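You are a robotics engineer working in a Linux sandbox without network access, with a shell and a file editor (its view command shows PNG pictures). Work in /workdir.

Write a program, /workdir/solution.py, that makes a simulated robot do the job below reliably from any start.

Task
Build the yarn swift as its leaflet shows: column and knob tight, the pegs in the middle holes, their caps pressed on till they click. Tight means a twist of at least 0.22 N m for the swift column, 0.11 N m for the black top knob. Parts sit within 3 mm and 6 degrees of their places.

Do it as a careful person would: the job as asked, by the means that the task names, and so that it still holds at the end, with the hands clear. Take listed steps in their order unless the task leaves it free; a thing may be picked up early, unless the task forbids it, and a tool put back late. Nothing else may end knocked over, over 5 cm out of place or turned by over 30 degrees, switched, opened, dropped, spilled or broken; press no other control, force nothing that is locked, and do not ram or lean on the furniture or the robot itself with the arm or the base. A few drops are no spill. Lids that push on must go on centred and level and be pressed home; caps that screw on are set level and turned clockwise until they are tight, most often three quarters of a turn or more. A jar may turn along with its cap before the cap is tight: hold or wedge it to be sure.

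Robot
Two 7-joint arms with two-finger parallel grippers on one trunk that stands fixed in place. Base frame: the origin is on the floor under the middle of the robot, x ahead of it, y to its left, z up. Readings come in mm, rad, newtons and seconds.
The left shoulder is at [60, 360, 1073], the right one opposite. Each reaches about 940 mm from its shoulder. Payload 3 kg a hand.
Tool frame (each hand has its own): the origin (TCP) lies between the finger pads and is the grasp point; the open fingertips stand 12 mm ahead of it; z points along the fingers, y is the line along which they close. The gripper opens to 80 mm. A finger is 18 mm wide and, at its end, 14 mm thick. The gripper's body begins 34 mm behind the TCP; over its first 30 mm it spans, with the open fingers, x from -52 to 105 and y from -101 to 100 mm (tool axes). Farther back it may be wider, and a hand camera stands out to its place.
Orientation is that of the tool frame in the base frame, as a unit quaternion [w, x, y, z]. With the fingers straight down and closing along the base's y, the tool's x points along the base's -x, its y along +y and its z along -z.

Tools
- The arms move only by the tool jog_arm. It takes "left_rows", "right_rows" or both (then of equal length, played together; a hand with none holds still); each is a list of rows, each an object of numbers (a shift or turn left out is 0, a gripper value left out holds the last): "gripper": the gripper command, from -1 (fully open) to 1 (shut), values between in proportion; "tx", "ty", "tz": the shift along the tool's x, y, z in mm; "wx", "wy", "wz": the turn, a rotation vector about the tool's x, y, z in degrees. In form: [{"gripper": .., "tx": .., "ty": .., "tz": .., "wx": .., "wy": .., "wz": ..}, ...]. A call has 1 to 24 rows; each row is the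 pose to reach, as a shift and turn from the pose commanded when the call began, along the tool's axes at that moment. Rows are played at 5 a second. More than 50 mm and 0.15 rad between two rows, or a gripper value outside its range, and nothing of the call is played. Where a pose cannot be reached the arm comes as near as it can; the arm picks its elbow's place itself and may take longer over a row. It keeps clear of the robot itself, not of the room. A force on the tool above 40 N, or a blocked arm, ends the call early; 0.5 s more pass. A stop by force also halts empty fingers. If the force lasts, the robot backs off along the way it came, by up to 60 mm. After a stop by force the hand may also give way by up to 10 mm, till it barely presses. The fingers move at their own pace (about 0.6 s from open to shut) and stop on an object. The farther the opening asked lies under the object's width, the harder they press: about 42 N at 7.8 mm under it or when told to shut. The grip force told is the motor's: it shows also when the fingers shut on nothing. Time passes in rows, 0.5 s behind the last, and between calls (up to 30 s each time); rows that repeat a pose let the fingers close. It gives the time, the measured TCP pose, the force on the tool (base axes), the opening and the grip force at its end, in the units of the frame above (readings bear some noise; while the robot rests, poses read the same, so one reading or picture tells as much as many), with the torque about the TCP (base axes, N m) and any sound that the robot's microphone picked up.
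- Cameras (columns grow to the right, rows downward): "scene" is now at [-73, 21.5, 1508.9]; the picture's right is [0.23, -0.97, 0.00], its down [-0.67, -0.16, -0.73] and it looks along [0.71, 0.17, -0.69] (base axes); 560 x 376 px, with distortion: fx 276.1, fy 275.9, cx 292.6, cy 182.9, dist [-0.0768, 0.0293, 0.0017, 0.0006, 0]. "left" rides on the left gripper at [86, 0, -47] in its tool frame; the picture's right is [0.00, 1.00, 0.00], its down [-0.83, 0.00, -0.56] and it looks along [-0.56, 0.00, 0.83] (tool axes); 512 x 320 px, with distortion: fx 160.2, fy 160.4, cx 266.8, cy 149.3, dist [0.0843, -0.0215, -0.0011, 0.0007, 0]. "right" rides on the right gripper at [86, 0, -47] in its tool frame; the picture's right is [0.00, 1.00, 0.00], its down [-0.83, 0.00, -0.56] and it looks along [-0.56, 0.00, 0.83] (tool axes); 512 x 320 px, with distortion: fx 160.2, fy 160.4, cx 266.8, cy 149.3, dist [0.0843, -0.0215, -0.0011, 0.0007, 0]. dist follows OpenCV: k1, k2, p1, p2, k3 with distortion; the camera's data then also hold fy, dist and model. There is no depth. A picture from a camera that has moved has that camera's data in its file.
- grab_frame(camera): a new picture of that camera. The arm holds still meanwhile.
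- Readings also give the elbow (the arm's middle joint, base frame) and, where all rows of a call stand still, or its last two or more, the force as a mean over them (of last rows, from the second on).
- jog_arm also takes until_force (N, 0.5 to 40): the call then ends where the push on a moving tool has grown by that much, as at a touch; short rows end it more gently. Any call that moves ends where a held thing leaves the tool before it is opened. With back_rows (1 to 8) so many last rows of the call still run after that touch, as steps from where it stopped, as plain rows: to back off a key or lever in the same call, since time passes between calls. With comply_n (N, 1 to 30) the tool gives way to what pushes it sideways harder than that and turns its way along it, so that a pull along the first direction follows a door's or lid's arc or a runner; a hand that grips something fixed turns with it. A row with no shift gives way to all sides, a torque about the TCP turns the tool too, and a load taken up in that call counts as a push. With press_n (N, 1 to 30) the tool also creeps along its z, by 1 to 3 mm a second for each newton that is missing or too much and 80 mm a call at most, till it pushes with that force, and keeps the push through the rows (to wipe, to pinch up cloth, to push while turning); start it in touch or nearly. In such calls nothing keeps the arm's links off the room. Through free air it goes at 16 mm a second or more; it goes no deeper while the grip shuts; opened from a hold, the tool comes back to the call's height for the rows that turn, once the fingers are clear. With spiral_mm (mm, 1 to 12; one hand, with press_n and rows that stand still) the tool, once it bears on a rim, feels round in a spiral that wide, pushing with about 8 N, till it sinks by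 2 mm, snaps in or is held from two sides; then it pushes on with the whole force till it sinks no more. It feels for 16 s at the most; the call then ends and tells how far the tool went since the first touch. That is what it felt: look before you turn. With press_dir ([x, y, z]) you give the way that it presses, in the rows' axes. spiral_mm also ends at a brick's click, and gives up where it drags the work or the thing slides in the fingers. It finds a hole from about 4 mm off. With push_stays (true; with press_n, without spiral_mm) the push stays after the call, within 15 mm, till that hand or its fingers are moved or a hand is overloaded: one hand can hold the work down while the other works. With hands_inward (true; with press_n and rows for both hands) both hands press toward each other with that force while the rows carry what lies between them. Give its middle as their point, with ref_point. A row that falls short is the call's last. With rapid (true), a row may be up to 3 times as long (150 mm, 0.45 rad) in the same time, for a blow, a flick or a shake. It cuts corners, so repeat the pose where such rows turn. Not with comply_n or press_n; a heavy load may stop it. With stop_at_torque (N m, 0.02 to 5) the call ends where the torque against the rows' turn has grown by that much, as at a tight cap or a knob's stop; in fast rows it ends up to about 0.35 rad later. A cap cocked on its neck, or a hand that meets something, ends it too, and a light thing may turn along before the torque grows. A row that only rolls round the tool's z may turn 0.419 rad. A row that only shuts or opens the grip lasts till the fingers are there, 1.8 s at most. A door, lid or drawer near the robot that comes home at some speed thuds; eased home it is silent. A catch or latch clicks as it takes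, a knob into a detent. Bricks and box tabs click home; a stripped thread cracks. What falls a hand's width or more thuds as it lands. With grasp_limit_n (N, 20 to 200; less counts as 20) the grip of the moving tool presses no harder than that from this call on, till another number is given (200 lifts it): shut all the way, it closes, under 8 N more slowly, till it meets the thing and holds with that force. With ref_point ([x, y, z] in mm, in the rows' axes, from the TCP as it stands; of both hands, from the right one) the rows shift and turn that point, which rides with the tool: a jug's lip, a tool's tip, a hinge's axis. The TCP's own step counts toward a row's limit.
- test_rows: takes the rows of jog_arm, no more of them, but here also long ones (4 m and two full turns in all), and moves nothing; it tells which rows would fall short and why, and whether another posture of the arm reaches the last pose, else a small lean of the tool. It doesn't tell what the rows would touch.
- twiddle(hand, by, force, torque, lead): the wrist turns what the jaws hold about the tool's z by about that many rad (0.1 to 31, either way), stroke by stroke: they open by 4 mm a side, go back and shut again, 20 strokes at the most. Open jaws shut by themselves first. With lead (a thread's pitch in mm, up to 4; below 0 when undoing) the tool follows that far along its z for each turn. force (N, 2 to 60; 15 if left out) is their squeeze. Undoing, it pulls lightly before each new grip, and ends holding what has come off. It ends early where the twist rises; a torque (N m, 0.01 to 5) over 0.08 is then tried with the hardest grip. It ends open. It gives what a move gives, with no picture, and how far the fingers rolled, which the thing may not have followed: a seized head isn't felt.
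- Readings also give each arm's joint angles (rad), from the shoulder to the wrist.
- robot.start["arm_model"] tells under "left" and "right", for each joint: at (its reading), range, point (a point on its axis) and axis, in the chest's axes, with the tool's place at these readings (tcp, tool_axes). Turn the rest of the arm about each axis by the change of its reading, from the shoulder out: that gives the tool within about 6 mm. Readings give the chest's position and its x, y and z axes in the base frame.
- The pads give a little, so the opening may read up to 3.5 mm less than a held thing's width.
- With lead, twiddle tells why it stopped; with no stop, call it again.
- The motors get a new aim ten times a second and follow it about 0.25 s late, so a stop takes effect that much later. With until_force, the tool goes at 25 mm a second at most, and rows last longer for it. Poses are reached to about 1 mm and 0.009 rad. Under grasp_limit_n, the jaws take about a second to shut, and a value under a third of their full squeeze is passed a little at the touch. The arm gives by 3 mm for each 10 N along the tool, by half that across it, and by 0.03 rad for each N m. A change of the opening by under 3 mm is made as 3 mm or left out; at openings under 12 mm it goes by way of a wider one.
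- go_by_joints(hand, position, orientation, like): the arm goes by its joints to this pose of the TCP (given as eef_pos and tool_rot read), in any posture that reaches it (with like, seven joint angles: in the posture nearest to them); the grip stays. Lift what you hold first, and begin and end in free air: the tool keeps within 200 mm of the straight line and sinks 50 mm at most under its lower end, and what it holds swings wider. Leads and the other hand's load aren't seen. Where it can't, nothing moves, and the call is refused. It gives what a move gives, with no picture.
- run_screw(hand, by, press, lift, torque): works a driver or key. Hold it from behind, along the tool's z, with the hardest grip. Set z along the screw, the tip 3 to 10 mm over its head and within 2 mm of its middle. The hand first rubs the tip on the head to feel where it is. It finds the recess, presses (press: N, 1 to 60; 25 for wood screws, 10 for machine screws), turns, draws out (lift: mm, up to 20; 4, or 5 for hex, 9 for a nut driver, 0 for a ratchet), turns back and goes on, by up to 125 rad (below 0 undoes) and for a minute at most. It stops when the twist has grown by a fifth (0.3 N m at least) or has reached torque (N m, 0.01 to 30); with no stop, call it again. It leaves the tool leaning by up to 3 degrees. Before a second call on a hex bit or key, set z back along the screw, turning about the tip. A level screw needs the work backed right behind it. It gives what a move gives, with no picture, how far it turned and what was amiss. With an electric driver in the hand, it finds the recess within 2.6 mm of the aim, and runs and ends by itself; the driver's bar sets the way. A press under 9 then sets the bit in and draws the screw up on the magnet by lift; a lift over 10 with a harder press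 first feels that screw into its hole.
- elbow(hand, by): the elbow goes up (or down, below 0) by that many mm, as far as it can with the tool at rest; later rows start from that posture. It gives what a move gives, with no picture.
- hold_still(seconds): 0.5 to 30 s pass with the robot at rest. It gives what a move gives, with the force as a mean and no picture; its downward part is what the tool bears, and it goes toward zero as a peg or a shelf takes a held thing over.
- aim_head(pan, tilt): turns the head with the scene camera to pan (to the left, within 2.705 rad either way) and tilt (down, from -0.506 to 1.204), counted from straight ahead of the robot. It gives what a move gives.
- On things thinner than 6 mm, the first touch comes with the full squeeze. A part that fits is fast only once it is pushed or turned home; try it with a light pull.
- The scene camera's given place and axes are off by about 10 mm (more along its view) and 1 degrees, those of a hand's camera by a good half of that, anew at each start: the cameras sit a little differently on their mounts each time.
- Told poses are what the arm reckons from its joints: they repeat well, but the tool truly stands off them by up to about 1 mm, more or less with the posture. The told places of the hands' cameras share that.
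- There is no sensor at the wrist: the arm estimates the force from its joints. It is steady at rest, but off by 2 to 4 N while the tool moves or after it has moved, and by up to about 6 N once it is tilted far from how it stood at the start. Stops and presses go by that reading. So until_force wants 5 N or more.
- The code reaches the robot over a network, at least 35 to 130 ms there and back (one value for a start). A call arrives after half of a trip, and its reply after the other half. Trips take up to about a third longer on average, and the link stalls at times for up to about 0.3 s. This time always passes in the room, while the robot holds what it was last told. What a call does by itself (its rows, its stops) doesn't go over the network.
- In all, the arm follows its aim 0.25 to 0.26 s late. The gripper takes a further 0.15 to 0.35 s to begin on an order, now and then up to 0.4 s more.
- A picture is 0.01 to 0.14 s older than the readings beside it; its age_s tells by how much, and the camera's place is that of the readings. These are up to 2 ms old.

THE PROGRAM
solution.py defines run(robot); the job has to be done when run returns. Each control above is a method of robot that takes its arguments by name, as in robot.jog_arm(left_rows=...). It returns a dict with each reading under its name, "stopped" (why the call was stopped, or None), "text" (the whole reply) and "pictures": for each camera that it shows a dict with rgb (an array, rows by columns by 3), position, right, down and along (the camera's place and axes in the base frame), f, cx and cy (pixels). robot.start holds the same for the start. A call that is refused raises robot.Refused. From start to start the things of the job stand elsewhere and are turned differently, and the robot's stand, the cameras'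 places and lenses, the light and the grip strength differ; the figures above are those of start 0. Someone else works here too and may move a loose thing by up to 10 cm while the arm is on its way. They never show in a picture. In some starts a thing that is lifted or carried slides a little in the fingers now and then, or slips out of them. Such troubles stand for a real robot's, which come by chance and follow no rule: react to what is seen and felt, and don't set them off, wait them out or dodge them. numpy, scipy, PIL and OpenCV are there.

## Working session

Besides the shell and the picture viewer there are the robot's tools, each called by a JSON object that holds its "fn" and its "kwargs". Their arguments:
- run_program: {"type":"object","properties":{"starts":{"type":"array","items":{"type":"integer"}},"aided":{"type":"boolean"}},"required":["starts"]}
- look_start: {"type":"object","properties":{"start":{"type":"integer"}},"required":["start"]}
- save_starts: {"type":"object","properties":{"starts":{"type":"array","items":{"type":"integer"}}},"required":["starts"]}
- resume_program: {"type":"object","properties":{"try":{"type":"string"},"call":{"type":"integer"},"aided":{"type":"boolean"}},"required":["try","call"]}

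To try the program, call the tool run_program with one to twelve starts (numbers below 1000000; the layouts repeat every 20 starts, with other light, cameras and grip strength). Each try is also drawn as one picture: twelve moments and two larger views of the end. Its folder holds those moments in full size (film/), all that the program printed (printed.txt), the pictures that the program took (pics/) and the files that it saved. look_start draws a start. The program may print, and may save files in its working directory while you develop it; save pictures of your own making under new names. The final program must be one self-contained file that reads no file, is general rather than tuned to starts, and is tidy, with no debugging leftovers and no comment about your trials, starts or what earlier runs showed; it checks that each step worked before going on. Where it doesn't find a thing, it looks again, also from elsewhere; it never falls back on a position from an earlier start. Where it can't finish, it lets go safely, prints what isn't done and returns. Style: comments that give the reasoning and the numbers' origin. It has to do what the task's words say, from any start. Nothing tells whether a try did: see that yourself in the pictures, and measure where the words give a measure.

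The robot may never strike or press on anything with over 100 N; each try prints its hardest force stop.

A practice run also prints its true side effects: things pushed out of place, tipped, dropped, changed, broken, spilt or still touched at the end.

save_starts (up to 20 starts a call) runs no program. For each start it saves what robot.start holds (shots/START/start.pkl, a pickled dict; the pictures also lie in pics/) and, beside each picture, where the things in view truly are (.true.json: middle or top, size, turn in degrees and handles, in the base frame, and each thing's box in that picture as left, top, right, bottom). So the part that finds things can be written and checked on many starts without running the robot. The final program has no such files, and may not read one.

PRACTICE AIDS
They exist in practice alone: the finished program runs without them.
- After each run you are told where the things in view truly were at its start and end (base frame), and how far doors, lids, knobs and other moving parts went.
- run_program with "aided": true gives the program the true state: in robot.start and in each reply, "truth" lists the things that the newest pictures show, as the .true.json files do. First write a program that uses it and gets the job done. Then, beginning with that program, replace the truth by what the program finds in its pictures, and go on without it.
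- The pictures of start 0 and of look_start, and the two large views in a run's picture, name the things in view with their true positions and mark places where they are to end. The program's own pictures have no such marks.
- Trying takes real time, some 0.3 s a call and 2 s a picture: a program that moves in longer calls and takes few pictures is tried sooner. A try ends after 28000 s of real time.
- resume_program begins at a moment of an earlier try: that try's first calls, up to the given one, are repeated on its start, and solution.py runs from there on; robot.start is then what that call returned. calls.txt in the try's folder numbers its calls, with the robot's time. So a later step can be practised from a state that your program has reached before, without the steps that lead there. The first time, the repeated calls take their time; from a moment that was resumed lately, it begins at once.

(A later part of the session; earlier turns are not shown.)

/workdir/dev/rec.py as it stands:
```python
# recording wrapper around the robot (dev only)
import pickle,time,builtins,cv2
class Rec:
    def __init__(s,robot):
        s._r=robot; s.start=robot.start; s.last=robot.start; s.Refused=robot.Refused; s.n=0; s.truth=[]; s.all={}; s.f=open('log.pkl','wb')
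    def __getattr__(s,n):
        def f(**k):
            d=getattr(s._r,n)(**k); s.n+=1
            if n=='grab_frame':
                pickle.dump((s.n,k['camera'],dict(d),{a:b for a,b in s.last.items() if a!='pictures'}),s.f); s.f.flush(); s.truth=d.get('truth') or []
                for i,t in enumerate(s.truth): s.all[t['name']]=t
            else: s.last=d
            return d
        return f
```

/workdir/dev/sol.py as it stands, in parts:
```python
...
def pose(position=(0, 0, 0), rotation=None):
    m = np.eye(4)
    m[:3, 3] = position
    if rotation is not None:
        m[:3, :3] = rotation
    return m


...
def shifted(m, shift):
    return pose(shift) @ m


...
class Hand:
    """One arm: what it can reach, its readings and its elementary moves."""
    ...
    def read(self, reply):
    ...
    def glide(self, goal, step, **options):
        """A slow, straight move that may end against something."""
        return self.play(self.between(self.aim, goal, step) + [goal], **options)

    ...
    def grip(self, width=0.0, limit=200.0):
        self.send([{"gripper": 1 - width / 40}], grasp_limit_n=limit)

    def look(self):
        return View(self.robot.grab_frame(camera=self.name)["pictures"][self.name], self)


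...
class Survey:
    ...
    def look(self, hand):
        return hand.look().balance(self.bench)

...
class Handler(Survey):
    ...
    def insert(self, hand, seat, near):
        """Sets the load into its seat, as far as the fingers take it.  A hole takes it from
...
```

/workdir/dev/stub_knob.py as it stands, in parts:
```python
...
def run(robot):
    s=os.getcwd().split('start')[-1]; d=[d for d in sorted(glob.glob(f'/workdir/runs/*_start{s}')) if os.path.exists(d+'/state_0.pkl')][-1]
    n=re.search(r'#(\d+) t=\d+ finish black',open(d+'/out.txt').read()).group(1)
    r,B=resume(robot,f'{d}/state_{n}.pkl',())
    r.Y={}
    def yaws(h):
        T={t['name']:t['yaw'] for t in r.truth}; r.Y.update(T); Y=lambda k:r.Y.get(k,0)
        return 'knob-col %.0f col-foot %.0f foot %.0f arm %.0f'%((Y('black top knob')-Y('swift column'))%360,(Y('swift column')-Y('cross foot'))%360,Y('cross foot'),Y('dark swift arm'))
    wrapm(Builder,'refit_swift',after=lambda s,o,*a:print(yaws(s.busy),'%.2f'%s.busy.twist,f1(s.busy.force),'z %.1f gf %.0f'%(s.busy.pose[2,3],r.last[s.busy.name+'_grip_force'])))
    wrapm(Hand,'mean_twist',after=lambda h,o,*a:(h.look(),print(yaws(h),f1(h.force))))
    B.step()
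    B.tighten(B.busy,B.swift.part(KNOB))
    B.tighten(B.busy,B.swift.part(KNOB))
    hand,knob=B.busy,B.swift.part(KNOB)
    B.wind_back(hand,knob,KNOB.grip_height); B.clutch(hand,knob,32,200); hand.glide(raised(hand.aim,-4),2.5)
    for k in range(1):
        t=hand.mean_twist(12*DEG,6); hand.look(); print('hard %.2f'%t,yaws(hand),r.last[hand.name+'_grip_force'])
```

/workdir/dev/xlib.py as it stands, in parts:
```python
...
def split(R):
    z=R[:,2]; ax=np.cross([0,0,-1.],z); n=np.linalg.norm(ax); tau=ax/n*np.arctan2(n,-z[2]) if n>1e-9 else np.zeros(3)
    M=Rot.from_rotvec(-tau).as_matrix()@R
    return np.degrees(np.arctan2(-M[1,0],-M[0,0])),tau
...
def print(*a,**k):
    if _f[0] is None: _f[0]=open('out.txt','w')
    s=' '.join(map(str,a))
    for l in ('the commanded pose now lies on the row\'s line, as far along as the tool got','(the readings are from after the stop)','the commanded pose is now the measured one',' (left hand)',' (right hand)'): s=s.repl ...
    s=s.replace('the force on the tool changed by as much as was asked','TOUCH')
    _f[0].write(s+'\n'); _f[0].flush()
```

View /tmp/m.png

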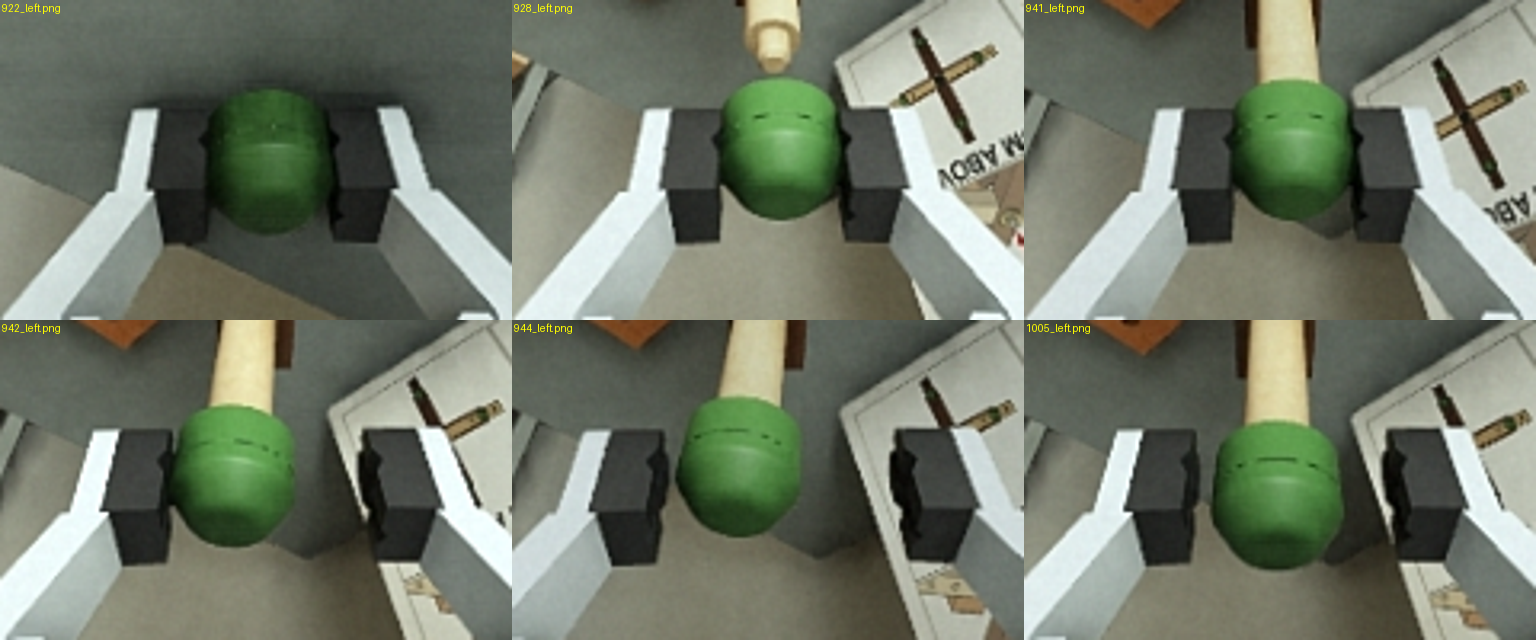

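```bash
cd /workdir; cat > dev/t_cap.py <<'E'
import glob,re,sys
rows=[]
for f in sorted(glob.glob('runs/0[45][0-9]_start*/out.txt')):
    if not re.search('040|053',f): continue
    T=open(f).read()
    for k,b in enumerate(re.findall(r'#\d+ t=\d+ [lr] mount green cap.*?(?=\n#\d+ t=|\nEND|\n   inspected)',T,re.S)):
        ih=re.findall(r'load green d\[(.*?)\].*?in hand \[(.*?)\]',b); ae=re.findall(r'aim error \(tool xy\) \[(.*?)\] tilts (\d+) (\d+)',b)
        pr=re.findall(r'pressed \w+ \[(.*?)\] z ([\d.]+).*?\n\s+glide z ([\d.]+) lag (\S+) F\[(.*?)\]',b); res=re.findall(r'swift green d.*',b)
        if not ih or not pr: continue
        e=float(ih[-1][0].split()[2]); z=float(ih[-1][1].split()[2]); true_in=z+e
        last=b.split('pressed')[-1]
        rows.append((f[5:17],k,true_in,float(pr[-1][1])-true_in-148,float(pr[-1][2])-true_in-148,pr[-1][4],ae[-1],(re.findall(r' t\d+/\d+|LEANING|TROUBLE.{40}',last))))
print(len(rows))
import numpy as np
print('rise',np.percentile([r[4] for r in rows],[0,10,50,90,100]).round(1),'pressed',np.percentile([r[3] for r in rows],[0,10,50,90,100]).round(1),'in hand',np.percentile([r[2] for r in rows],[0,10,50,90,100]).round(1))
for r in rows:
    if any('/0' not in x and '/1' not in x[-2:] for x in r[7]): print(r[0],r[1],'in %.1f pr %.1f rise %.1f'%r[2:5],*r[5:])
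E
python3 dev/t_cap.py; grep -c "finish peg" runs/0{40,53}_start*/out.txt | tr '\n' ' ' | sed 's/runs\///g; s/\/out.txt//g'
```

```text
72
rise [-5.  -1.6  0.   0.6  1.3] pressed [-14.  -10.7  -8.5  -7.2  -6.5] in hand [11.6 11.9 12.8 13.6 15. ]
040_start198 5 in 12.5 pr -7.3 rise 0.3 0.8 -0.3 -0.5 ('0.6 -0.2', '1', '0') [' t2/0', ' t6/7', 'LEANING']
040_start203 1 in 13.1 pr -7.2 rise 0.1 -1.1 -0.4 -2.0 ('-1.4 -0.4', '1', '0') ['LEANING']
053_start206 3 in 12.8 pr -7.8 rise 0.5 -2.2 -1.3 -2.0 ('-0.1 0.6', '0', '0') [' t1/0', 'LEANING']
053_start213 0 in 12.9 pr -11.7 rise -2.6 0.2 -1.0 -1.1 ('0.9 0.7', '0', '0') [' t5/8', 'LEANING']
040_start192:0 040_start193:0 040_start194:0 040_start195:0 040_start196:0 040_start197:0 040_start198:2 040_start199:0 040_start200:0 040_start201:1 040_start202:0 040_start203:1 053_start204:0 053_start205:1 053_start206:1 053_start207:1 053_start208:0 053_start209:0 053_start210:0 053_start211:0 053_start212:0 053_start213:2 053_start214:0 053_start215:0 
```

```bash
cd /workdir; cat > dev/stub_x.py <<'E'
import sys
sys.path.insert(0,'/workdir/dev')
from drive import *
def S(r,h,tag):
    h.look()
    P=[t for t in r.truth if t['name']=='skein peg']; me=min(P,key=lambda t:math.dist(t['centre'][:2],h.pose[:2,3]))
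    C=min([t for t in r.truth if 'cap' in t['name']],key=lambda t:math.dist(t['centre'][:2],h.pose[:2,3]))
    A=[t for t in r.truth if 'arm' in t['name']]
    print(tag,me['centre'],'t',me['tilt'],'yaw',me['yaw'],'cap',C['centre'],C['tilt'],[t['tilt'] for t in P if t is not me],[(t['tilt'],t['centre'][:2]) for t in A],'op %.1f'%h.opening)
def run(robot):
    r=Rec(robot); h=Hand(r,'left'); v=int(os.getcwd().split('/')[-1][:3])%3
    if v==0:
        h.grip(26); S(r,h,'caged'); r.hold_still(seconds=0.5); S(r,h,'caged')
    if v==1: h.glide(shifted(h.aim,(0,-1.3,0)),2); S(r,h,'outward')
    if v==2: h.glide(shifted(h.aim,(0,0,-1.3)),2); S(r,h,'lower')
    h.grip(38); S(r,h,'open'); r.hold_still(seconds=0.5); S(r,h,'open')
E
cp dev/stub_x.py solution.py
```

```text
(no output)
```

{"fn": "resume_program", "kwargs": {"try": "runs/059_start1011", "call": 882, "aided": true}}

```text
start 1011: the program ran to its end; ended at 1299 s after 8 calls; force stops 0; side effects: none; picture: runs/063_start1011/film.png
truly, at the start (base frame, mm): studded swift foot middle [646.0, 179.0, 762.0], turned -122.0 degrees; cross foot middle [611.0, -28.0, 756.0], turned -47.0 degrees; white bearing ring middle [786.0, 57.0, 748.0], turned -150.0 degrees; brass washer middle [765.0, -2.0, 747.0], turned -57.0 degrees; pale swift arm middle [846.0, 211.0, 755.0], turned -48.0 degrees; dark swift arm middle [911.0, 268.0, 755.0], turned -53.0 degrees; skein peg middle [503.0, -1.0, 791.0], turned -137.0 degrees; skein peg middle [532.0, -31.0, 791.0], turned -137.0 degrees; skein peg middle [561.0, -62.0, 791.0], turned -137.0 degrees; skein peg middle [589.0, -93.0, 791.0], turned -137.0 degrees; swift column middle [725.0, -275.0, 785.0], turned 138.0 degrees; black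 top knob middle [667.0, -232.0, 757.0], turned -127.0 degrees; green peg cap middle [443.0, -48.0, 754.0], turned 149.0 degrees; green peg cap middle [483.0, -108.0, 754.0], turned -108.0 degrees; green peg cap middle [693.0, 64.0, 754.0], turned -157.0 degrees; green peg cap middle [567.0, -170.0, 754.0], turned -128.0 degrees
truly, at the end (base frame, mm): studded swift foot middle [664.0, 98.0, 762.0], turned 1.0 degrees; cross foot middle [664.0, 99.0, 756.0], turned -89.0 degrees; brass washer middle [664.0, 99.0, 835.0], turned 49.0 degrees; pale swift arm middle [665.0, 99.0, 823.0], turned -1.0 degrees; dark swift arm middle [664.0, 99.0, 823.0], turned -91.0 degrees; skein peg middle [661.0, -16.0, 861.0], turned 101.0 degrees; skein peg middle [549.0, 100.0, 861.0], turned -76.0 degrees; skein peg middle [667.0, 214.0, 861.0], turned 165.0 degrees; skein peg middle [780.0, 97.0, 861.0], turned -46.0 degrees; swift column middle [664.0, 98.0, 807.0], turned -170.0 degrees; black top knob middle [664.0, 98.0, 851.0], turned 105.0 degrees; green peg cap middle [549.0, 100.0, 902.0], turned -119.0 degrees; green peg cap middle [667.0, 214.0, 902.0], turned -104.0 degrees; green peg cap middle [661.0, -16.0, 902.0], turned -130.0 degrees; green peg cap middle [780.0, 97.0, 902.0], turned -37.0 degrees; peg block middle [546.0, -47.0, 754.0], turned -137.0 degrees
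```

{"fn": "resume_program", "kwargs": {"try": "runs/059_start1011", "call": 882, "aided": true}}

```text
start 1011: the program ran to its end; ended at 1298 s after 6 calls; force stops 0; side effects: none; picture: runs/064_start1011/film.png
truly, at the start (base frame, mm): studded swift foot middle [646.0, 179.0, 762.0], turned -122.0 degrees; cross foot middle [611.0, -28.0, 756.0], turned -47.0 degrees; white bearing ring middle [786.0, 57.0, 748.0], turned -150.0 degrees; brass washer middle [765.0, -2.0, 747.0], turned -57.0 degrees; pale swift arm middle [846.0, 211.0, 755.0], turned -48.0 degrees; dark swift arm middle [911.0, 268.0, 755.0], turned -53.0 degrees; skein peg middle [503.0, -1.0, 791.0], turned -137.0 degrees; skein peg middle [532.0, -31.0, 791.0], turned -137.0 degrees; skein peg middle [561.0, -62.0, 791.0], turned -137.0 degrees; skein peg middle [589.0, -93.0, 791.0], turned -137.0 degrees; swift column middle [725.0, -275.0, 785.0], turned 138.0 degrees; black top knob middle [667.0, -232.0, 757.0], turned -127.0 degrees; green peg cap middle [443.0, -48.0, 754.0], turned 149.0 degrees; green peg cap middle [483.0, -108.0, 754.0], turned -108.0 degrees; green peg cap middle [693.0, 64.0, 754.0], turned -157.0 degrees; green peg cap middle [567.0, -170.0, 754.0], turned -128.0 degrees
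truly, at the end (base frame, mm): studded swift foot middle [664.0, 98.0, 762.0], turned 1.0 degrees; cross foot middle [664.0, 99.0, 756.0], turned -89.0 degrees; brass washer middle [664.0, 99.0, 835.0], turned 49.0 degrees; pale swift arm middle [665.0, 99.0, 823.0], turned -1.0 degrees; dark swift arm middle [664.0, 99.0, 823.0], turned -91.0 degrees; skein peg middle [661.0, -20.0, 861.0], turned 103.0 degrees; skein peg middle [549.0, 100.0, 861.0], turned -76.0 degrees; skein peg middle [667.0, 214.0, 862.0], turned 165.0 degrees; skein peg middle [780.0, 97.0, 861.0], turned -46.0 degrees; swift column middle [664.0, 98.0, 807.0], turned -170.0 degrees; black top knob middle [664.0, 98.0, 851.0], turned 105.0 degrees; green peg cap middle [549.0, 100.0, 902.0], turned -119.0 degrees; green peg cap middle [667.0, 215.0, 903.0], turned -104.0 degrees; green peg cap middle [659.0, -25.0, 902.0], turned -129.0 degrees; green peg cap middle [780.0, 97.0, 902.0], turned -37.0 degrees; peg block middle [546.0, -47.0, 754.0], turned -137.0 degrees
```

{"fn": "resume_program", "kwargs": {"try": "runs/059_start1011", "call": 882, "aided": true}}

```text
start 1011: the program ran to its end; ended at 1298 s after 6 calls; force stops 0; side effects: none; picture: runs/065_start1011/film.png
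truly, at the start (base frame, mm): studded swift foot middle [646.0, 179.0, 762.0], turned -122.0 degrees; cross foot middle [611.0, -28.0, 756.0], turned -47.0 degrees; white bearing ring middle [786.0, 57.0, 748.0], turned -150.0 degrees; brass washer middle [765.0, -2.0, 747.0], turned -57.0 degrees; pale swift arm middle [846.0, 211.0, 755.0], turned -48.0 degrees; dark swift arm middle [911.0, 268.0, 755.0], turned -53.0 degrees; skein peg middle [503.0, -1.0, 791.0], turned -137.0 degrees; skein peg middle [532.0, -31.0, 791.0], turned -137.0 degrees; skein peg middle [561.0, -62.0, 791.0], turned -137.0 degrees; skein peg middle [589.0, -93.0, 791.0], turned -137.0 degrees; swift column middle [725.0, -275.0, 785.0], turned 138.0 degrees; black top knob middle [667.0, -232.0, 757.0], turned -127.0 degrees; green peg cap middle [443.0, -48.0, 754.0], turned 149.0 degrees; green peg cap middle [483.0, -108.0, 754.0], turned -108.0 degrees; green peg cap middle [693.0, 64.0, 754.0], turned -157.0 degrees; green peg cap middle [567.0, -170.0, 754.0], turned -128.0 degrees
truly, at the end (base frame, mm): studded swift foot middle [664.0, 98.0, 762.0], turned 1.0 degrees; cross foot middle [664.0, 99.0, 756.0], turned -89.0 degrees; brass washer middle [664.0, 99.0, 835.0], turned 49.0 degrees; pale swift arm middle [665.0, 99.0, 823.0], turned -1.0 degrees; dark swift arm middle [664.0, 99.0, 823.0], turned -91.0 degrees; skein peg middle [659.0, -16.0, 862.0], turned 103.0 degrees; skein peg middle [549.0, 100.0, 861.0], turned -76.0 degrees; skein peg middle [667.0, 214.0, 861.0], turned 165.0 degrees; skein peg middle [780.0, 97.0, 861.0], turned -46.0 degrees; swift column middle [664.0, 98.0, 807.0], turned -170.0 degrees; black top knob middle [664.0, 98.0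, 851.0], turned 105.0 degrees; green peg cap middle [549.0, 100.0, 902.0], turned -119.0 degrees; green peg cap middle [667.0, 214.0, 902.0], turned -104.0 degrees; green peg cap middle [655.0, -16.0, 903.0], turned -129.0 degrees; green peg cap middle [780.0, 97.0, 902.0], turned -37.0 degrees; peg block middle [546.0, -47.0, 754.0], turned -137.0 degrees
```

```bash
cd /workdir; for d in runs/06[345]_start1011; do echo $d; cat $d/out.txt; done
```

```text
runs/063_start1011
caged [661.0, -16.0, 862.0] t 1 yaw 101.0 cap [661.0, -16.0, 903.0] 1 [0, 0, 0] [(0, [665.0, 99.0]), (0, [664.0, 99.0])] op 25.5
caged [661.0, -16.0, 861.0] t 0 yaw 101.0 cap [661.0, -16.0, 902.0] 0 [0, 0, 0] [(0, [665.0, 99.0]), (0, [664.0, 99.0])] op 25.5
open [661.0, -16.0, 861.0] t 0 yaw 101.0 cap [661.0, -16.0, 902.0] 0 [0, 0, 0] [(0, [665.0, 99.0]), (0, [664.0, 99.0])] op 37.5
open [661.0, -16.0, 861.0] t 0 yaw 101.0 cap [661.0, -16.0, 902.0] 0 [0, 0, 0] [(0, [665.0, 99.0]), (0, [664.0, 99.0])] op 37.5
runs/064_start1011
outward [662.0, -16.0, 862.0] t 0 yaw 105.0 cap [662.0, -17.0, 903.0] 0 [0, 0, 0] [(0, [665.0, 99.0]), (0, [664.0, 99.0])] op 22.5
open [659.0, -16.0, 863.0] t 5 yaw 104.0 cap [655.0, -17.0, 904.0] 5 [0, 0, 0] [(0, [665.0, 99.0]), (0, [664.0, 99.0])] op 37.5
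open [661.0, -21.0, 861.0] t 9 yaw 103.0 cap [659.0, -28.0, 902.0] 9 [0, 1, 0] [(0, [665.0, 99.0]), (0, [664.0, 99.0])] op 37.5
runs/065_start1011
lower [662.0, -15.0, 861.0] t 0 yaw 105.0 cap [662.0, -16.0, 902.0] 0 [0, 0, 0] [(0, [665.0, 99.0]), (0, [664.0, 99.0])] op 22.5
open [659.0, -16.0, 862.0] t 5 yaw 103.0 cap [655.0, -16.0, 903.0] 5 [0, 0, 0] [(0, [665.0, 99.0]), (0, [664.0, 99.0])] op 37.5
open [659.0, -16.0, 862.0] t 5 yaw 103.0 cap [655.0, -16.0, 903.0] 5 [0, 0, 0] [(0, [665.0, 99.0]), (0, [664.0, 99.0])] op 37.5
```

```bash
cd /workdir; cat src/d_fit.py src/f_find.py
```

```text
# ---------------------------------------------------------------------------- fitting shapes

def hidden_by(thing, eye, points, grow):
    """Which points a thing, grown by so much, hides from the eye."""
    into = inv(thing.pose)
    eye, points = apply(into, eye), apply(into, points)
    hidden = np.zeros(len(points), bool)
    length, width, height = thing.kind.size
    near = segments_hit_box(eye, points, (-length / 2 - grow, -width / 2 - grow, -grow),
                            (length / 2 + grow, width / 2 + grow, height + 12 + grow))
    if near.any():
        for low, high, is_round in thing.kind.shape.solids:
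            hidden[near] |= segments_hit_box(eye, points[near], np.subtract(low, grow),
                                             np.add(high, grow), is_round)
    return hidden


def may_hide(scene, eye, thing):
    """The other things that come near enough to the line of sight to hide some of a thing."""
    others = [t for t in scene if t is not thing]
    centres = np.array([t.middle for t in [thing, *others]]) - eye
    radii = np.array([math.hypot(*t.kind.size) / 2 for t in [thing, *others]])
    along = np.clip(centres @ centres[0] / (centres[0] @ centres[0]), 0, 1)
    near = np.linalg.norm(centres - along[:, None] * centres[0], axis=1) < radii + radii[0]
    return itertools.compress(others, near[1:])


class Outline:
    """The edge samples of a thing that should show in a view: where they are in the room and
    in the picture, and which way is out of the thing there."""

    def __init__(self, view, thing, scene):
        shape, eye, turn = thing.kind.shape, view.camera[:3, 3], thing.pose[:3, :3].T
        sight = unit(apply(inv(thing.pose), eye) - shape.points)
        first, second = dot(sight, shape.first)[:, 0], dot(sight, shape.second)[:, 0]
        index = np.flatnonzero(np.where(shape.marked, first > 0.25, first * second < 0))
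        points = apply(thing.pose, shape.points[index])
        out = unit(shape.first + shape.second)[index] @ turn
        uv, keep = view.project(points)
        if keep.any():
            keep &= ~hidden_by(thing, eye, points + 1.3 * out, 0.0)
            for other in may_hide(scene + view.load, eye, thing):
                keep &= ~hidden_by(other, eye, points + 2.2 * out, 0.7)
        index, out = index[keep], out[keep]
        self.view, self.colour = view, thing.kind.colour
        self.points, self.uv = points[keep], uv[keep]
        self.coloured, self.marked = shape.coloured[index], shape.marked[index]
        # How the picture's point moves with the point in the room, in pixels per mm.
        nearby = view.project(self.points[:, None] + np.eye(3) / 4)[0]
        self.slope = 4 * (nearby - self.uv[:, None]).transpose(0, 2, 1)
        out[self.marked] = shape.second[index][self.marked] @ turn
        along, out = (np.einsum("nij,nj->ni", self.slope, v)
                      for v in (shape.tangents[index] @ turn, out))
        across = unit(along)[:, ::-1] * (1, -1)
        self.normal = across * np.sign(dot(across, out))

    def profiles(self, steps, image=None):
        """The picture along a short line out through each sample."""
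        line = self.uv[:, None] + steps[:, None] * self.normal[:, None]
        along = (self.normal[:, ::-1] * (1, -1))[:, None]
        return sum(self.view.sample(line + k * along, image) for k in (-1, 0, 1)) / 3

    def measure(self, reach):
        """How far out of the drawn outline the picture's edge lies, and a weight for that.
        From afar the edge is where the part's colour ends; near by, it is the steepest change."""
        if reach > 3 and self.colour:
            steps = np.arange(-reach - 3, reach + 3.01, 0.5)
            total = np.cumsum(self.profiles(steps, self.view.likeness(self.colour)), 1)
            change = (2 * total[:, 5:-5] - total[:, :-10] - total[:, 10:]).clip(0) / 5
            steps, faint = steps[5:-5] + 0.25, 0.3
            change *= (self.coloured & ~self.marked)[:, None]
        else:
            steps = np.arange(-reach - 1, reach + 1.01, 0.25)
            profile = self.profiles(steps)
            change = np.linalg.norm(profile[:, 6:] - profile[:, :-6], axis=2)
            steps, faint = steps[3:-3], 6 + 0.12 * profile.mean((1, 2))
        middle = change[:, 1:-1]
        peak = (middle >= change[:, :-2]) & (middle > change[:, 2:])
        best = (middle * peak * np.exp(-0.5 * (steps[1:-1] / (0.8 * reach)) ** 2)).argmax(1)
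        rows = np.arange(len(best))
        a, b, c = (change[rows, best + k] for k in range(3))
        between = np.clip((a - c) / (a - 2 * b + c - 1e-6), -2, 2) * (steps[1] - steps[0]) / 2
        return steps[best + 1] + between, peak[rows, best] * b ** 2 / (b ** 2 + faint ** 2)


class Evidence:
    """How well the pictures bear a thing out, from 0 to 1: by edges where it ends and by its
    colour just inside them.  `seen` is how many pixels of its outline they should show."""

    def __init__(self, views, thing, scene):
        edges = colour = self.seen = 0.0
        for view in views:
            outline = Outline(view, thing, scene)
            if len(outline.uv):
                # Near views count more: they show more pixels of it.
                share = view.lens[0] / np.linalg.norm(outline.points - view.camera[:3, 3], axis=1)
                offset, weight = outline.measure(2)
                inside = outline.profiles(np.array([-1.8]), view.likeness(outline.colour))[:, 0]
                edges += share @ (weight * np.exp(-0.5 * (offset / 0.8) ** 2))
                colour += share @ np.where(outline.coloured, inside, 0.7)
                self.seen += share.sum()
        self.edges, self.colour = edges / (self.seen + 4), colour / (self.seen + 4)
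        self.score = self.edges * self.colour
        self.merit = self.score + 0.5 * self.edges    # trusts the colour less

    def denies(self, least=0.27):
        """Glare and shade can spoil the colour, so this goes by the edges alone.  They come to
        0.4 or more where a thing is, and mostly to under 0.25 where it is not."""
        return self.seen > 20 and self.edges < least


def tint(views, thing, scene):
    """How much of a thing's colour shows just inside its outline; a coarser test."""
    inside = [outline.profiles(np.array([-3.0]), outline.view.likeness(outline.colour))[:, 0]
              for outline in (Outline(view, thing, scene) for view in views) if len(outline.uv)]
    return np.concatenate([[0], *inside]).mean()


def best_fit(views, groups, scene, play, schedules, starts=({},)):
    """Tries several series of reaches, from several starting poses, and keeps the fit that the
    pictures bear out best.  The first try is the likeliest and wins a near tie."""
    known = {thing: thing.pose for thing in itertools.chain(*groups)}
    best, best_merit = None, -1.0
    for start, reaches in itertools.product(starts, schedules):
        put(known | start)
        adjust(views, groups, scene, play, reaches=reaches)
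        merit = sum(Evidence(views, thing, scene).merit for thing in known if thing.present)
        if merit > best_merit:
            best, best_merit = {thing: thing.pose for thing in known}, merit + 0.04 * (best is None)
    put(best)


def put(poses):
    for thing, m in poses.items():
        thing.pose = m


def moved(m, step, frame):
    """A pose after a shift and turn given in some frame."""
    return frame @ pose(step[:3], rot(step[3:])) @ inv(frame) @ m


def levers(outline, frame):
    """Outward motion of the outline's pixels for each shift and turn in a frame."""
    push = np.einsum("ni,nij->nj", outline.normal, outline.slope) @ frame[:3, :3]
    return np.hstack([push, np.cross(apply(inv(frame), outline.points), push)])


def adjust(views, groups, scene, play, hand=None, reaches=(3, 2, 2, 1.5)):
    """Moves rigid groups of things till their outlines lie on the pictures' edges.  `play` is
    how far each may be off, as three shifts and three turns in its first thing's frame; groups
    may lie within each other.  With a hand, its camera's mount is fitted as well."""
    mount_play = np.array([6, 6, 6, DEG, DEG, DEG]) * (hand is not None)
    # The last unknown is how much blur fattens every outline, in pixels.
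    scale = np.concatenate([*np.broadcast_to(play, (len(groups), 6)), mount_play, [0.15]])
    things = [thing for thing in dict.fromkeys(itertools.chain(*groups)) if thing.present]
    total = np.zeros(len(scale))
    for reach in reaches:
        rows, offsets, weights = [np.zeros((0, len(scale)))], [[]], [[]]
        for view, thing in itertools.product(views, things):
            outline = Outline(view, thing, scene)
            if len(outline.uv):
                row = np.ones((len(outline.uv), len(scale)))
                for k, group in enumerate(groups):
                    frame = group[0].pose
                    row[:, 6 * k:6 * k + 6] = levers(outline, frame) if thing in group else 0
                row[:, -7:-1] = -levers(outline, view.camera) * (view.hand is hand)
                offset, weight = outline.measure(reach)
                rows.append(row * scale)
                offsets.append(offset)
                weights.append(weight)
        rows, offsets, weights = map(np.concatenate, (rows, offsets, weights))
        total[-1], step = 0, np.zeros(len(scale))
        for spread in (reach, reach / 2, reach / 4, reach / 4):
            # Edges scatter by about 0.2 px, but neighbours err alike: 0.5 px allows for that.
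            weight = weights / (1 + ((offsets - rows @ step) / spread) ** 2) ** 2 / 0.5 ** 2
            normal = (rows.T * weight) @ rows + np.eye(len(scale))
            step = np.linalg.solve(normal, rows.T @ (weight * offsets) - total)
        total += step
        step *= scale
        for k, group in enumerate(groups):
            frame = group[0].pose
            for thing in group:
                thing.pose = moved(thing.pose, step[6 * k:6 * k + 6], frame)
        if hand is not None:
            hand.mount = moved(hand.mount, step[-7:-1], hand.mount)
            for view in views:
                view.remount()


# ---------------------------------------------------------------------------- finding the parts

LYING_FLAT = np.array([6, 6, 0, 0, 0, 4 * DEG])   # the play of a thing on the bench
FROM_AFAR, FROM_NEAR = (8, 5, 3, 2, 1.5), (3, 3, 2, 1.5)    # search reaches of a fit, in pixels
MAP_STEP, MAP_EDGE = 3.0, 30.0


def leaflet_on(frame, lean):
    return Thing(LEAFLET, frame @ pose((LEAFLET_X + 1, sum(LEAFLET_Y) / 2, 0), rot((0, lean, 0))))


def overlaps(thing, other, depth=3.0):
    """Whether two things would stand in each other by more than that."""
    if abs(thing.place[2] - other.place[2]) > 30:
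        return False
    points = apply(inv(other.pose) @ thing.pose, ground(thing.kind, 0, step=6))[:, :2]
    half = np.array(other.kind.size[:2]) / 2 - depth
    if other.kind.is_bar:
        return bool((np.abs(points) < half).all(1).any())
    return bool((np.linalg.norm(points, axis=1) < half[0]).any())


def colour_map(views, bench, colour, levels, known=()):
    """The mean likeness to a colour in the pictures, flattened onto planes at these heights.
    Known things of that colour are left out."""
    total = cover = 0.0
    for level, view in itertools.product(levels, views):
        grid = plane_grid(bench.frame, (-MAP_EDGE, TABLE_DEPTH + 10),
                          (-MAP_EDGE, TABLE_WIDTH + MAP_EDGE), MAP_STEP, level)
        eye = view.camera[:3, 3]
        image, valid = view.rectify(grid, view.likeness(colour))
        valid[valid] = ~hidden_by(bench.leaflet, eye, grid[valid], 2.0)
        for thing in known:
            if thing.kind.colour == colour:
                lit = valid & (image > 0)
                image[lit] *= ~hidden_by(thing, eye, 2 * grid[lit] - eye, 2.0)
        weight = valid / dot(grid - eye, grid - eye)[..., 0]
        total, cover = total + weight * image, cover + weight
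    return (total / (cover + 1e-6)).astype(np.float32)


def patches(mean, bench, length, width, count):
    """Poses on the bench where a colour map shows a patch of that size, the clearest first."""
    span = math.ceil((length / 2 + 12) / MAP_STEP)
    x, y = np.mgrid[-span:span + 1, -span:span + 1] * MAP_STEP
    yaws = np.arange(0, 180, 3) * DEG if length > width else [0.0]
    scores = []
    for yaw in yaws:
        c, s = math.cos(yaw), math.sin(yaw)
        beyond = (np.maximum(np.abs(c * x + s * y) - length / 2, np.abs(c * y - s * x) - width / 2)
                  if length > width else np.hypot(x, y) - width / 2)
        inner, outer = beyond < -1, (beyond > 2) & (beyond < 11)
        scores.append(cv2.filter2D(mean, -1, inner / inner.sum() - outer / outer.sum()))
    score, yaw = np.max(scores, 0), np.take(yaws, np.argmax(scores, 0))
    score[:, int((TABLE_WIDTH + 12 + MAP_EDGE) / MAP_STEP):] = 0    # the neighbour's table
    peaks = np.argwhere((score == cv2.dilate(score, np.ones((9, 9)))) & (score > 0.04))
    return [bench.frame @ flat(*(MAP_STEP * np.array(peak) - MAP_EDGE), yaw[peak], 0)
            for peak in sorted(map(tuple, peaks), key=lambda peak: -score[peak])[:count]]


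def guesses(views, bench, kind, count):
    """Places where a standing part's colour shows in its size and form."""
    levels = {COLUMN: (8, 22, 36), PEG: (35, 55, 75)}.get(kind, [0.8 * kind.size[2]])
    found = []
    for m in patches(colour_map(views, bench, kind.colour, levels), bench, *kind.size[:2], 200):
        guess = Thing(kind, m)
        if len(found) < count and not any(overlaps(guess, other, 6.0) for other in found):
            found.append(guess)
    return found


def nearest_views(views, thing, count=5):
    shown = [view for view in views if view.project(thing.place[None])[1][0]]
    return sorted(shown, key=lambda view: math.dist(view.camera[:3, 3], thing.place))[:count]


def find(views, bench, kinds, scene):
    """Looks for one part of each listed kind that stands free on the bench.  All guesses are
    fitted and compete, so that a place goes to the kind that explains it best."""
    rated = []
    for kind in dict.fromkeys(kinds):
        for thing in guesses(views, bench, kind, kinds.count(kind) + (3 if kind.is_bar else 7)):
            if not any(overlaps(thing, other, 6.0) for other in scene):
                near = nearest_views(views, thing)
                adjust(near, [[thing]], scene, LYING_FLAT, reaches=FROM_AFAR)
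                rated.append((Evidence(near, thing, scene), thing))
    found, wanted = [], list(kinds)
    for evidence, thing in sorted(rated, key=lambda item: -item[0].score):
        free = not any(overlaps(thing, other) for other in scene + found)
        if thing.kind in wanted and evidence.score > 0.25 and evidence.seen > 8 and free:
            wanted.remove(thing.kind)
            found.append(thing)
    return found


def find_rack(views, bench, scene):
    """The rack with its four pegs, or nothing.  The pegs hide much of it, so it is found by
    them: any two neighbours in the row leave three ways to place it."""
    tips = guesses(views, bench, PEG, 14)
    rated = []
    for a, b in itertools.combinations(tips, 2):
        step = b.place - a.place
        if abs(np.linalg.norm(step) - RACK_PITCH) < 7:
            for middle in (a.place + k * step for k in (-0.5, 0.5, 1.5)):
                rack = Thing(RACK, flat(*middle[:2], math.atan2(step[1], step[0])))
                pegs = [Thing(PEG, rack.pose @ pose((x, 0, 6))) for x in RACK_HOLES]
                votes = sum(min(apart(peg.pose, tip.pose) for tip in tips) < 9 for peg in pegs)
                if (not any(overlaps(rack, other) for other in scene)
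                        and all(apart(rack.pose, group[0].pose) > 9 for _, group in rated)):
                    rated.append((votes, [rack, *pegs]))
    best, best_score = [], 0.25
    for _, group in sorted(rated, key=lambda item: -item[0])[:4]:
        near = nearest_views(views, group[0], 7)
        adjust(near, [group], scene + group, LYING_FLAT, reaches=FROM_AFAR)
        score = min(Evidence(near, thing, scene + group).score for thing in group[1:])
        if score > best_score:
            best, best_score = group, score
    return best


def level_frame(thing, height):
    """A level frame on the point of a thing's axis at that height."""
    return flat(*apply(thing.pose, (0, 0, height))[:2], yaw_of(thing.pose), thing.place[2])


def nudge(views, thing, scene, play=LYING_FLAT, schedules=(FROM_NEAR,)):
    """Fits a thing that can only have shifted and turned on what it lies on."""
    pivot = Thing(thing.kind, level_frame(thing, thing.kind.size[2] / 2), False)
    best_fit(views, [[pivot, thing]], scene, play, schedules)


def slide_along(views, bar, scene):
    """A bar that was pushed along itself still fits with its sides, so it is also fitted from the
    best other place on its line.  That wins if clearly more of its outline shows there."""
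    def merit(m):
        bar.pose = m
        evidence = Evidence(views, bar, scene)
        return evidence.seen * (evidence.edges - 0.35)

    known = bar.pose
    bar.pose = max((known @ pose((x, 0, 0)) for x in range(-108, 109, 4) if abs(x) > 4), key=merit)
    nudge(views, bar, scene)
    other = bar.pose
    bar.pose = other if merit(other) > 1.2 * max(merit(known), 10) else known


def resting(kind, lean):
    """Pose of a part that leans so far, with its middle over the origin and touching the floor.
    A bar leans about its length."""
    thing = Thing(kind, pose(rotation=rot((lean, 0, 0) if kind.is_bar else (0, lean, 0))))
    return shifted(thing.pose, (*-thing.middle[:2], -thing.bottom * (lean != 0)))


def fallen_guesses(views, bench, kind, scene):
    """Poses in which a dropped part may lie: on the bench, on a bar or on the swift's arms."""
    length, width, height = kind.size
    found = []
    for floor, count in ((0, 4), (22, 2), (88, 2)):
        def places(level, *size):
            mean = colour_map(views, bench, kind.colour, [floor + level], scene)
            return [raised(m, floor) for m in patches(mean, bench, *size, count)]

        if kind is PEG:
            found += [m @ flat(0, 0, yaw, 0) @ resting(kind, math.pi / 2)
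                      for m in places(10, height, width) for yaw in (0, math.pi)]
            found += places(40, width, width)[:2 * (floor == 0)]
            continue
        for m in places(min(0.8 * height, 25), length, width):
            found.append(m)
            if kind.is_bar:
                found += [m @ resting(kind, lean) for lean in QUARTERS[1:]]
            if kind in (CAP, KNOB):
                found.append(m @ resting(kind, math.pi))
            if kind in (CAP, KNOB, COLUMN):
                # The column is found by its wooden end, 20 off its middle.
                side = shifted(resting(kind, math.pi / 2), (20 * (kind is COLUMN), 0, 0))
                found += [m @ flat(0, 0, yaw * DEG, 0) @ side for yaw in range(0, 360, 45)]
    return found


def find_fallen(views, bench, kind, scene, seats):
    """The likeliest pose of a part that may lie anyhow, and the evidence for it.  It may also
    have dropped onto one of its seats."""
    def fit(thing, play, reaches):
        near = nearest_views(views, thing)
        pivot = Thing(kind, flat(*thing.middle[:2], yaw_of(thing.pose), thing.middle[2]), False)
        adjust(near, [[pivot, thing]], scene, play, reaches=reaches)
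        twin = any(other.kind is kind and math.dist(other.middle, thing.middle) < 11
                   for other in scene)
        evidence = Evidence(near, thing, scene)
        return evidence.merit * (not twin and thing.bottom > TABLE_Z - 4), thing, evidence

    loose = np.array([6, 6, 3, 2 * DEG, 6 * DEG, 4 * DEG if kind.is_bar else 15 * DEG])
    rated = [fit(Thing(kind, m), loose, FROM_AFAR)
             for m in seats + fallen_guesses(views, bench, kind, scene)]
    rated = [fit(thing, 2 * loose, FROM_AFAR[1:])
             for _, thing, _ in sorted(rated, key=lambda item: -item[0])[:6]]
    return max([(0, None, None), *rated], key=lambda item: item[0])[1:]


def tidy_pose(thing):
    """Rounds a fitted pose off to the plain way of lying that it is near to, if any."""
    kind, middle, lean, axis = thing.kind, thing.middle, tilt_of(thing.pose), thing.pose[:3, 2]
    yaw = yaw_of(thing.pose) if kind.is_bar else math.atan2(axis[1], axis[0])
    for plain, near in ((0, 2.5 if kind.is_bar else 14), (90, 7), (180, 20)):
        if abs(lean - plain * DEG) < near * DEG:
            lean = plain * DEG
    if lean == 0 or not kind.is_bar:
        m = flat(*middle[:2], yaw) @ resting(kind, lean)
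        height = middle[2] - Thing(kind, m).middle[2]
        floor = min((0, 18, 20, 22, 88), key=lambda floor: abs(floor - height))
        thing.pose = raised(m, floor if abs(floor - height) < 3 else height)
```

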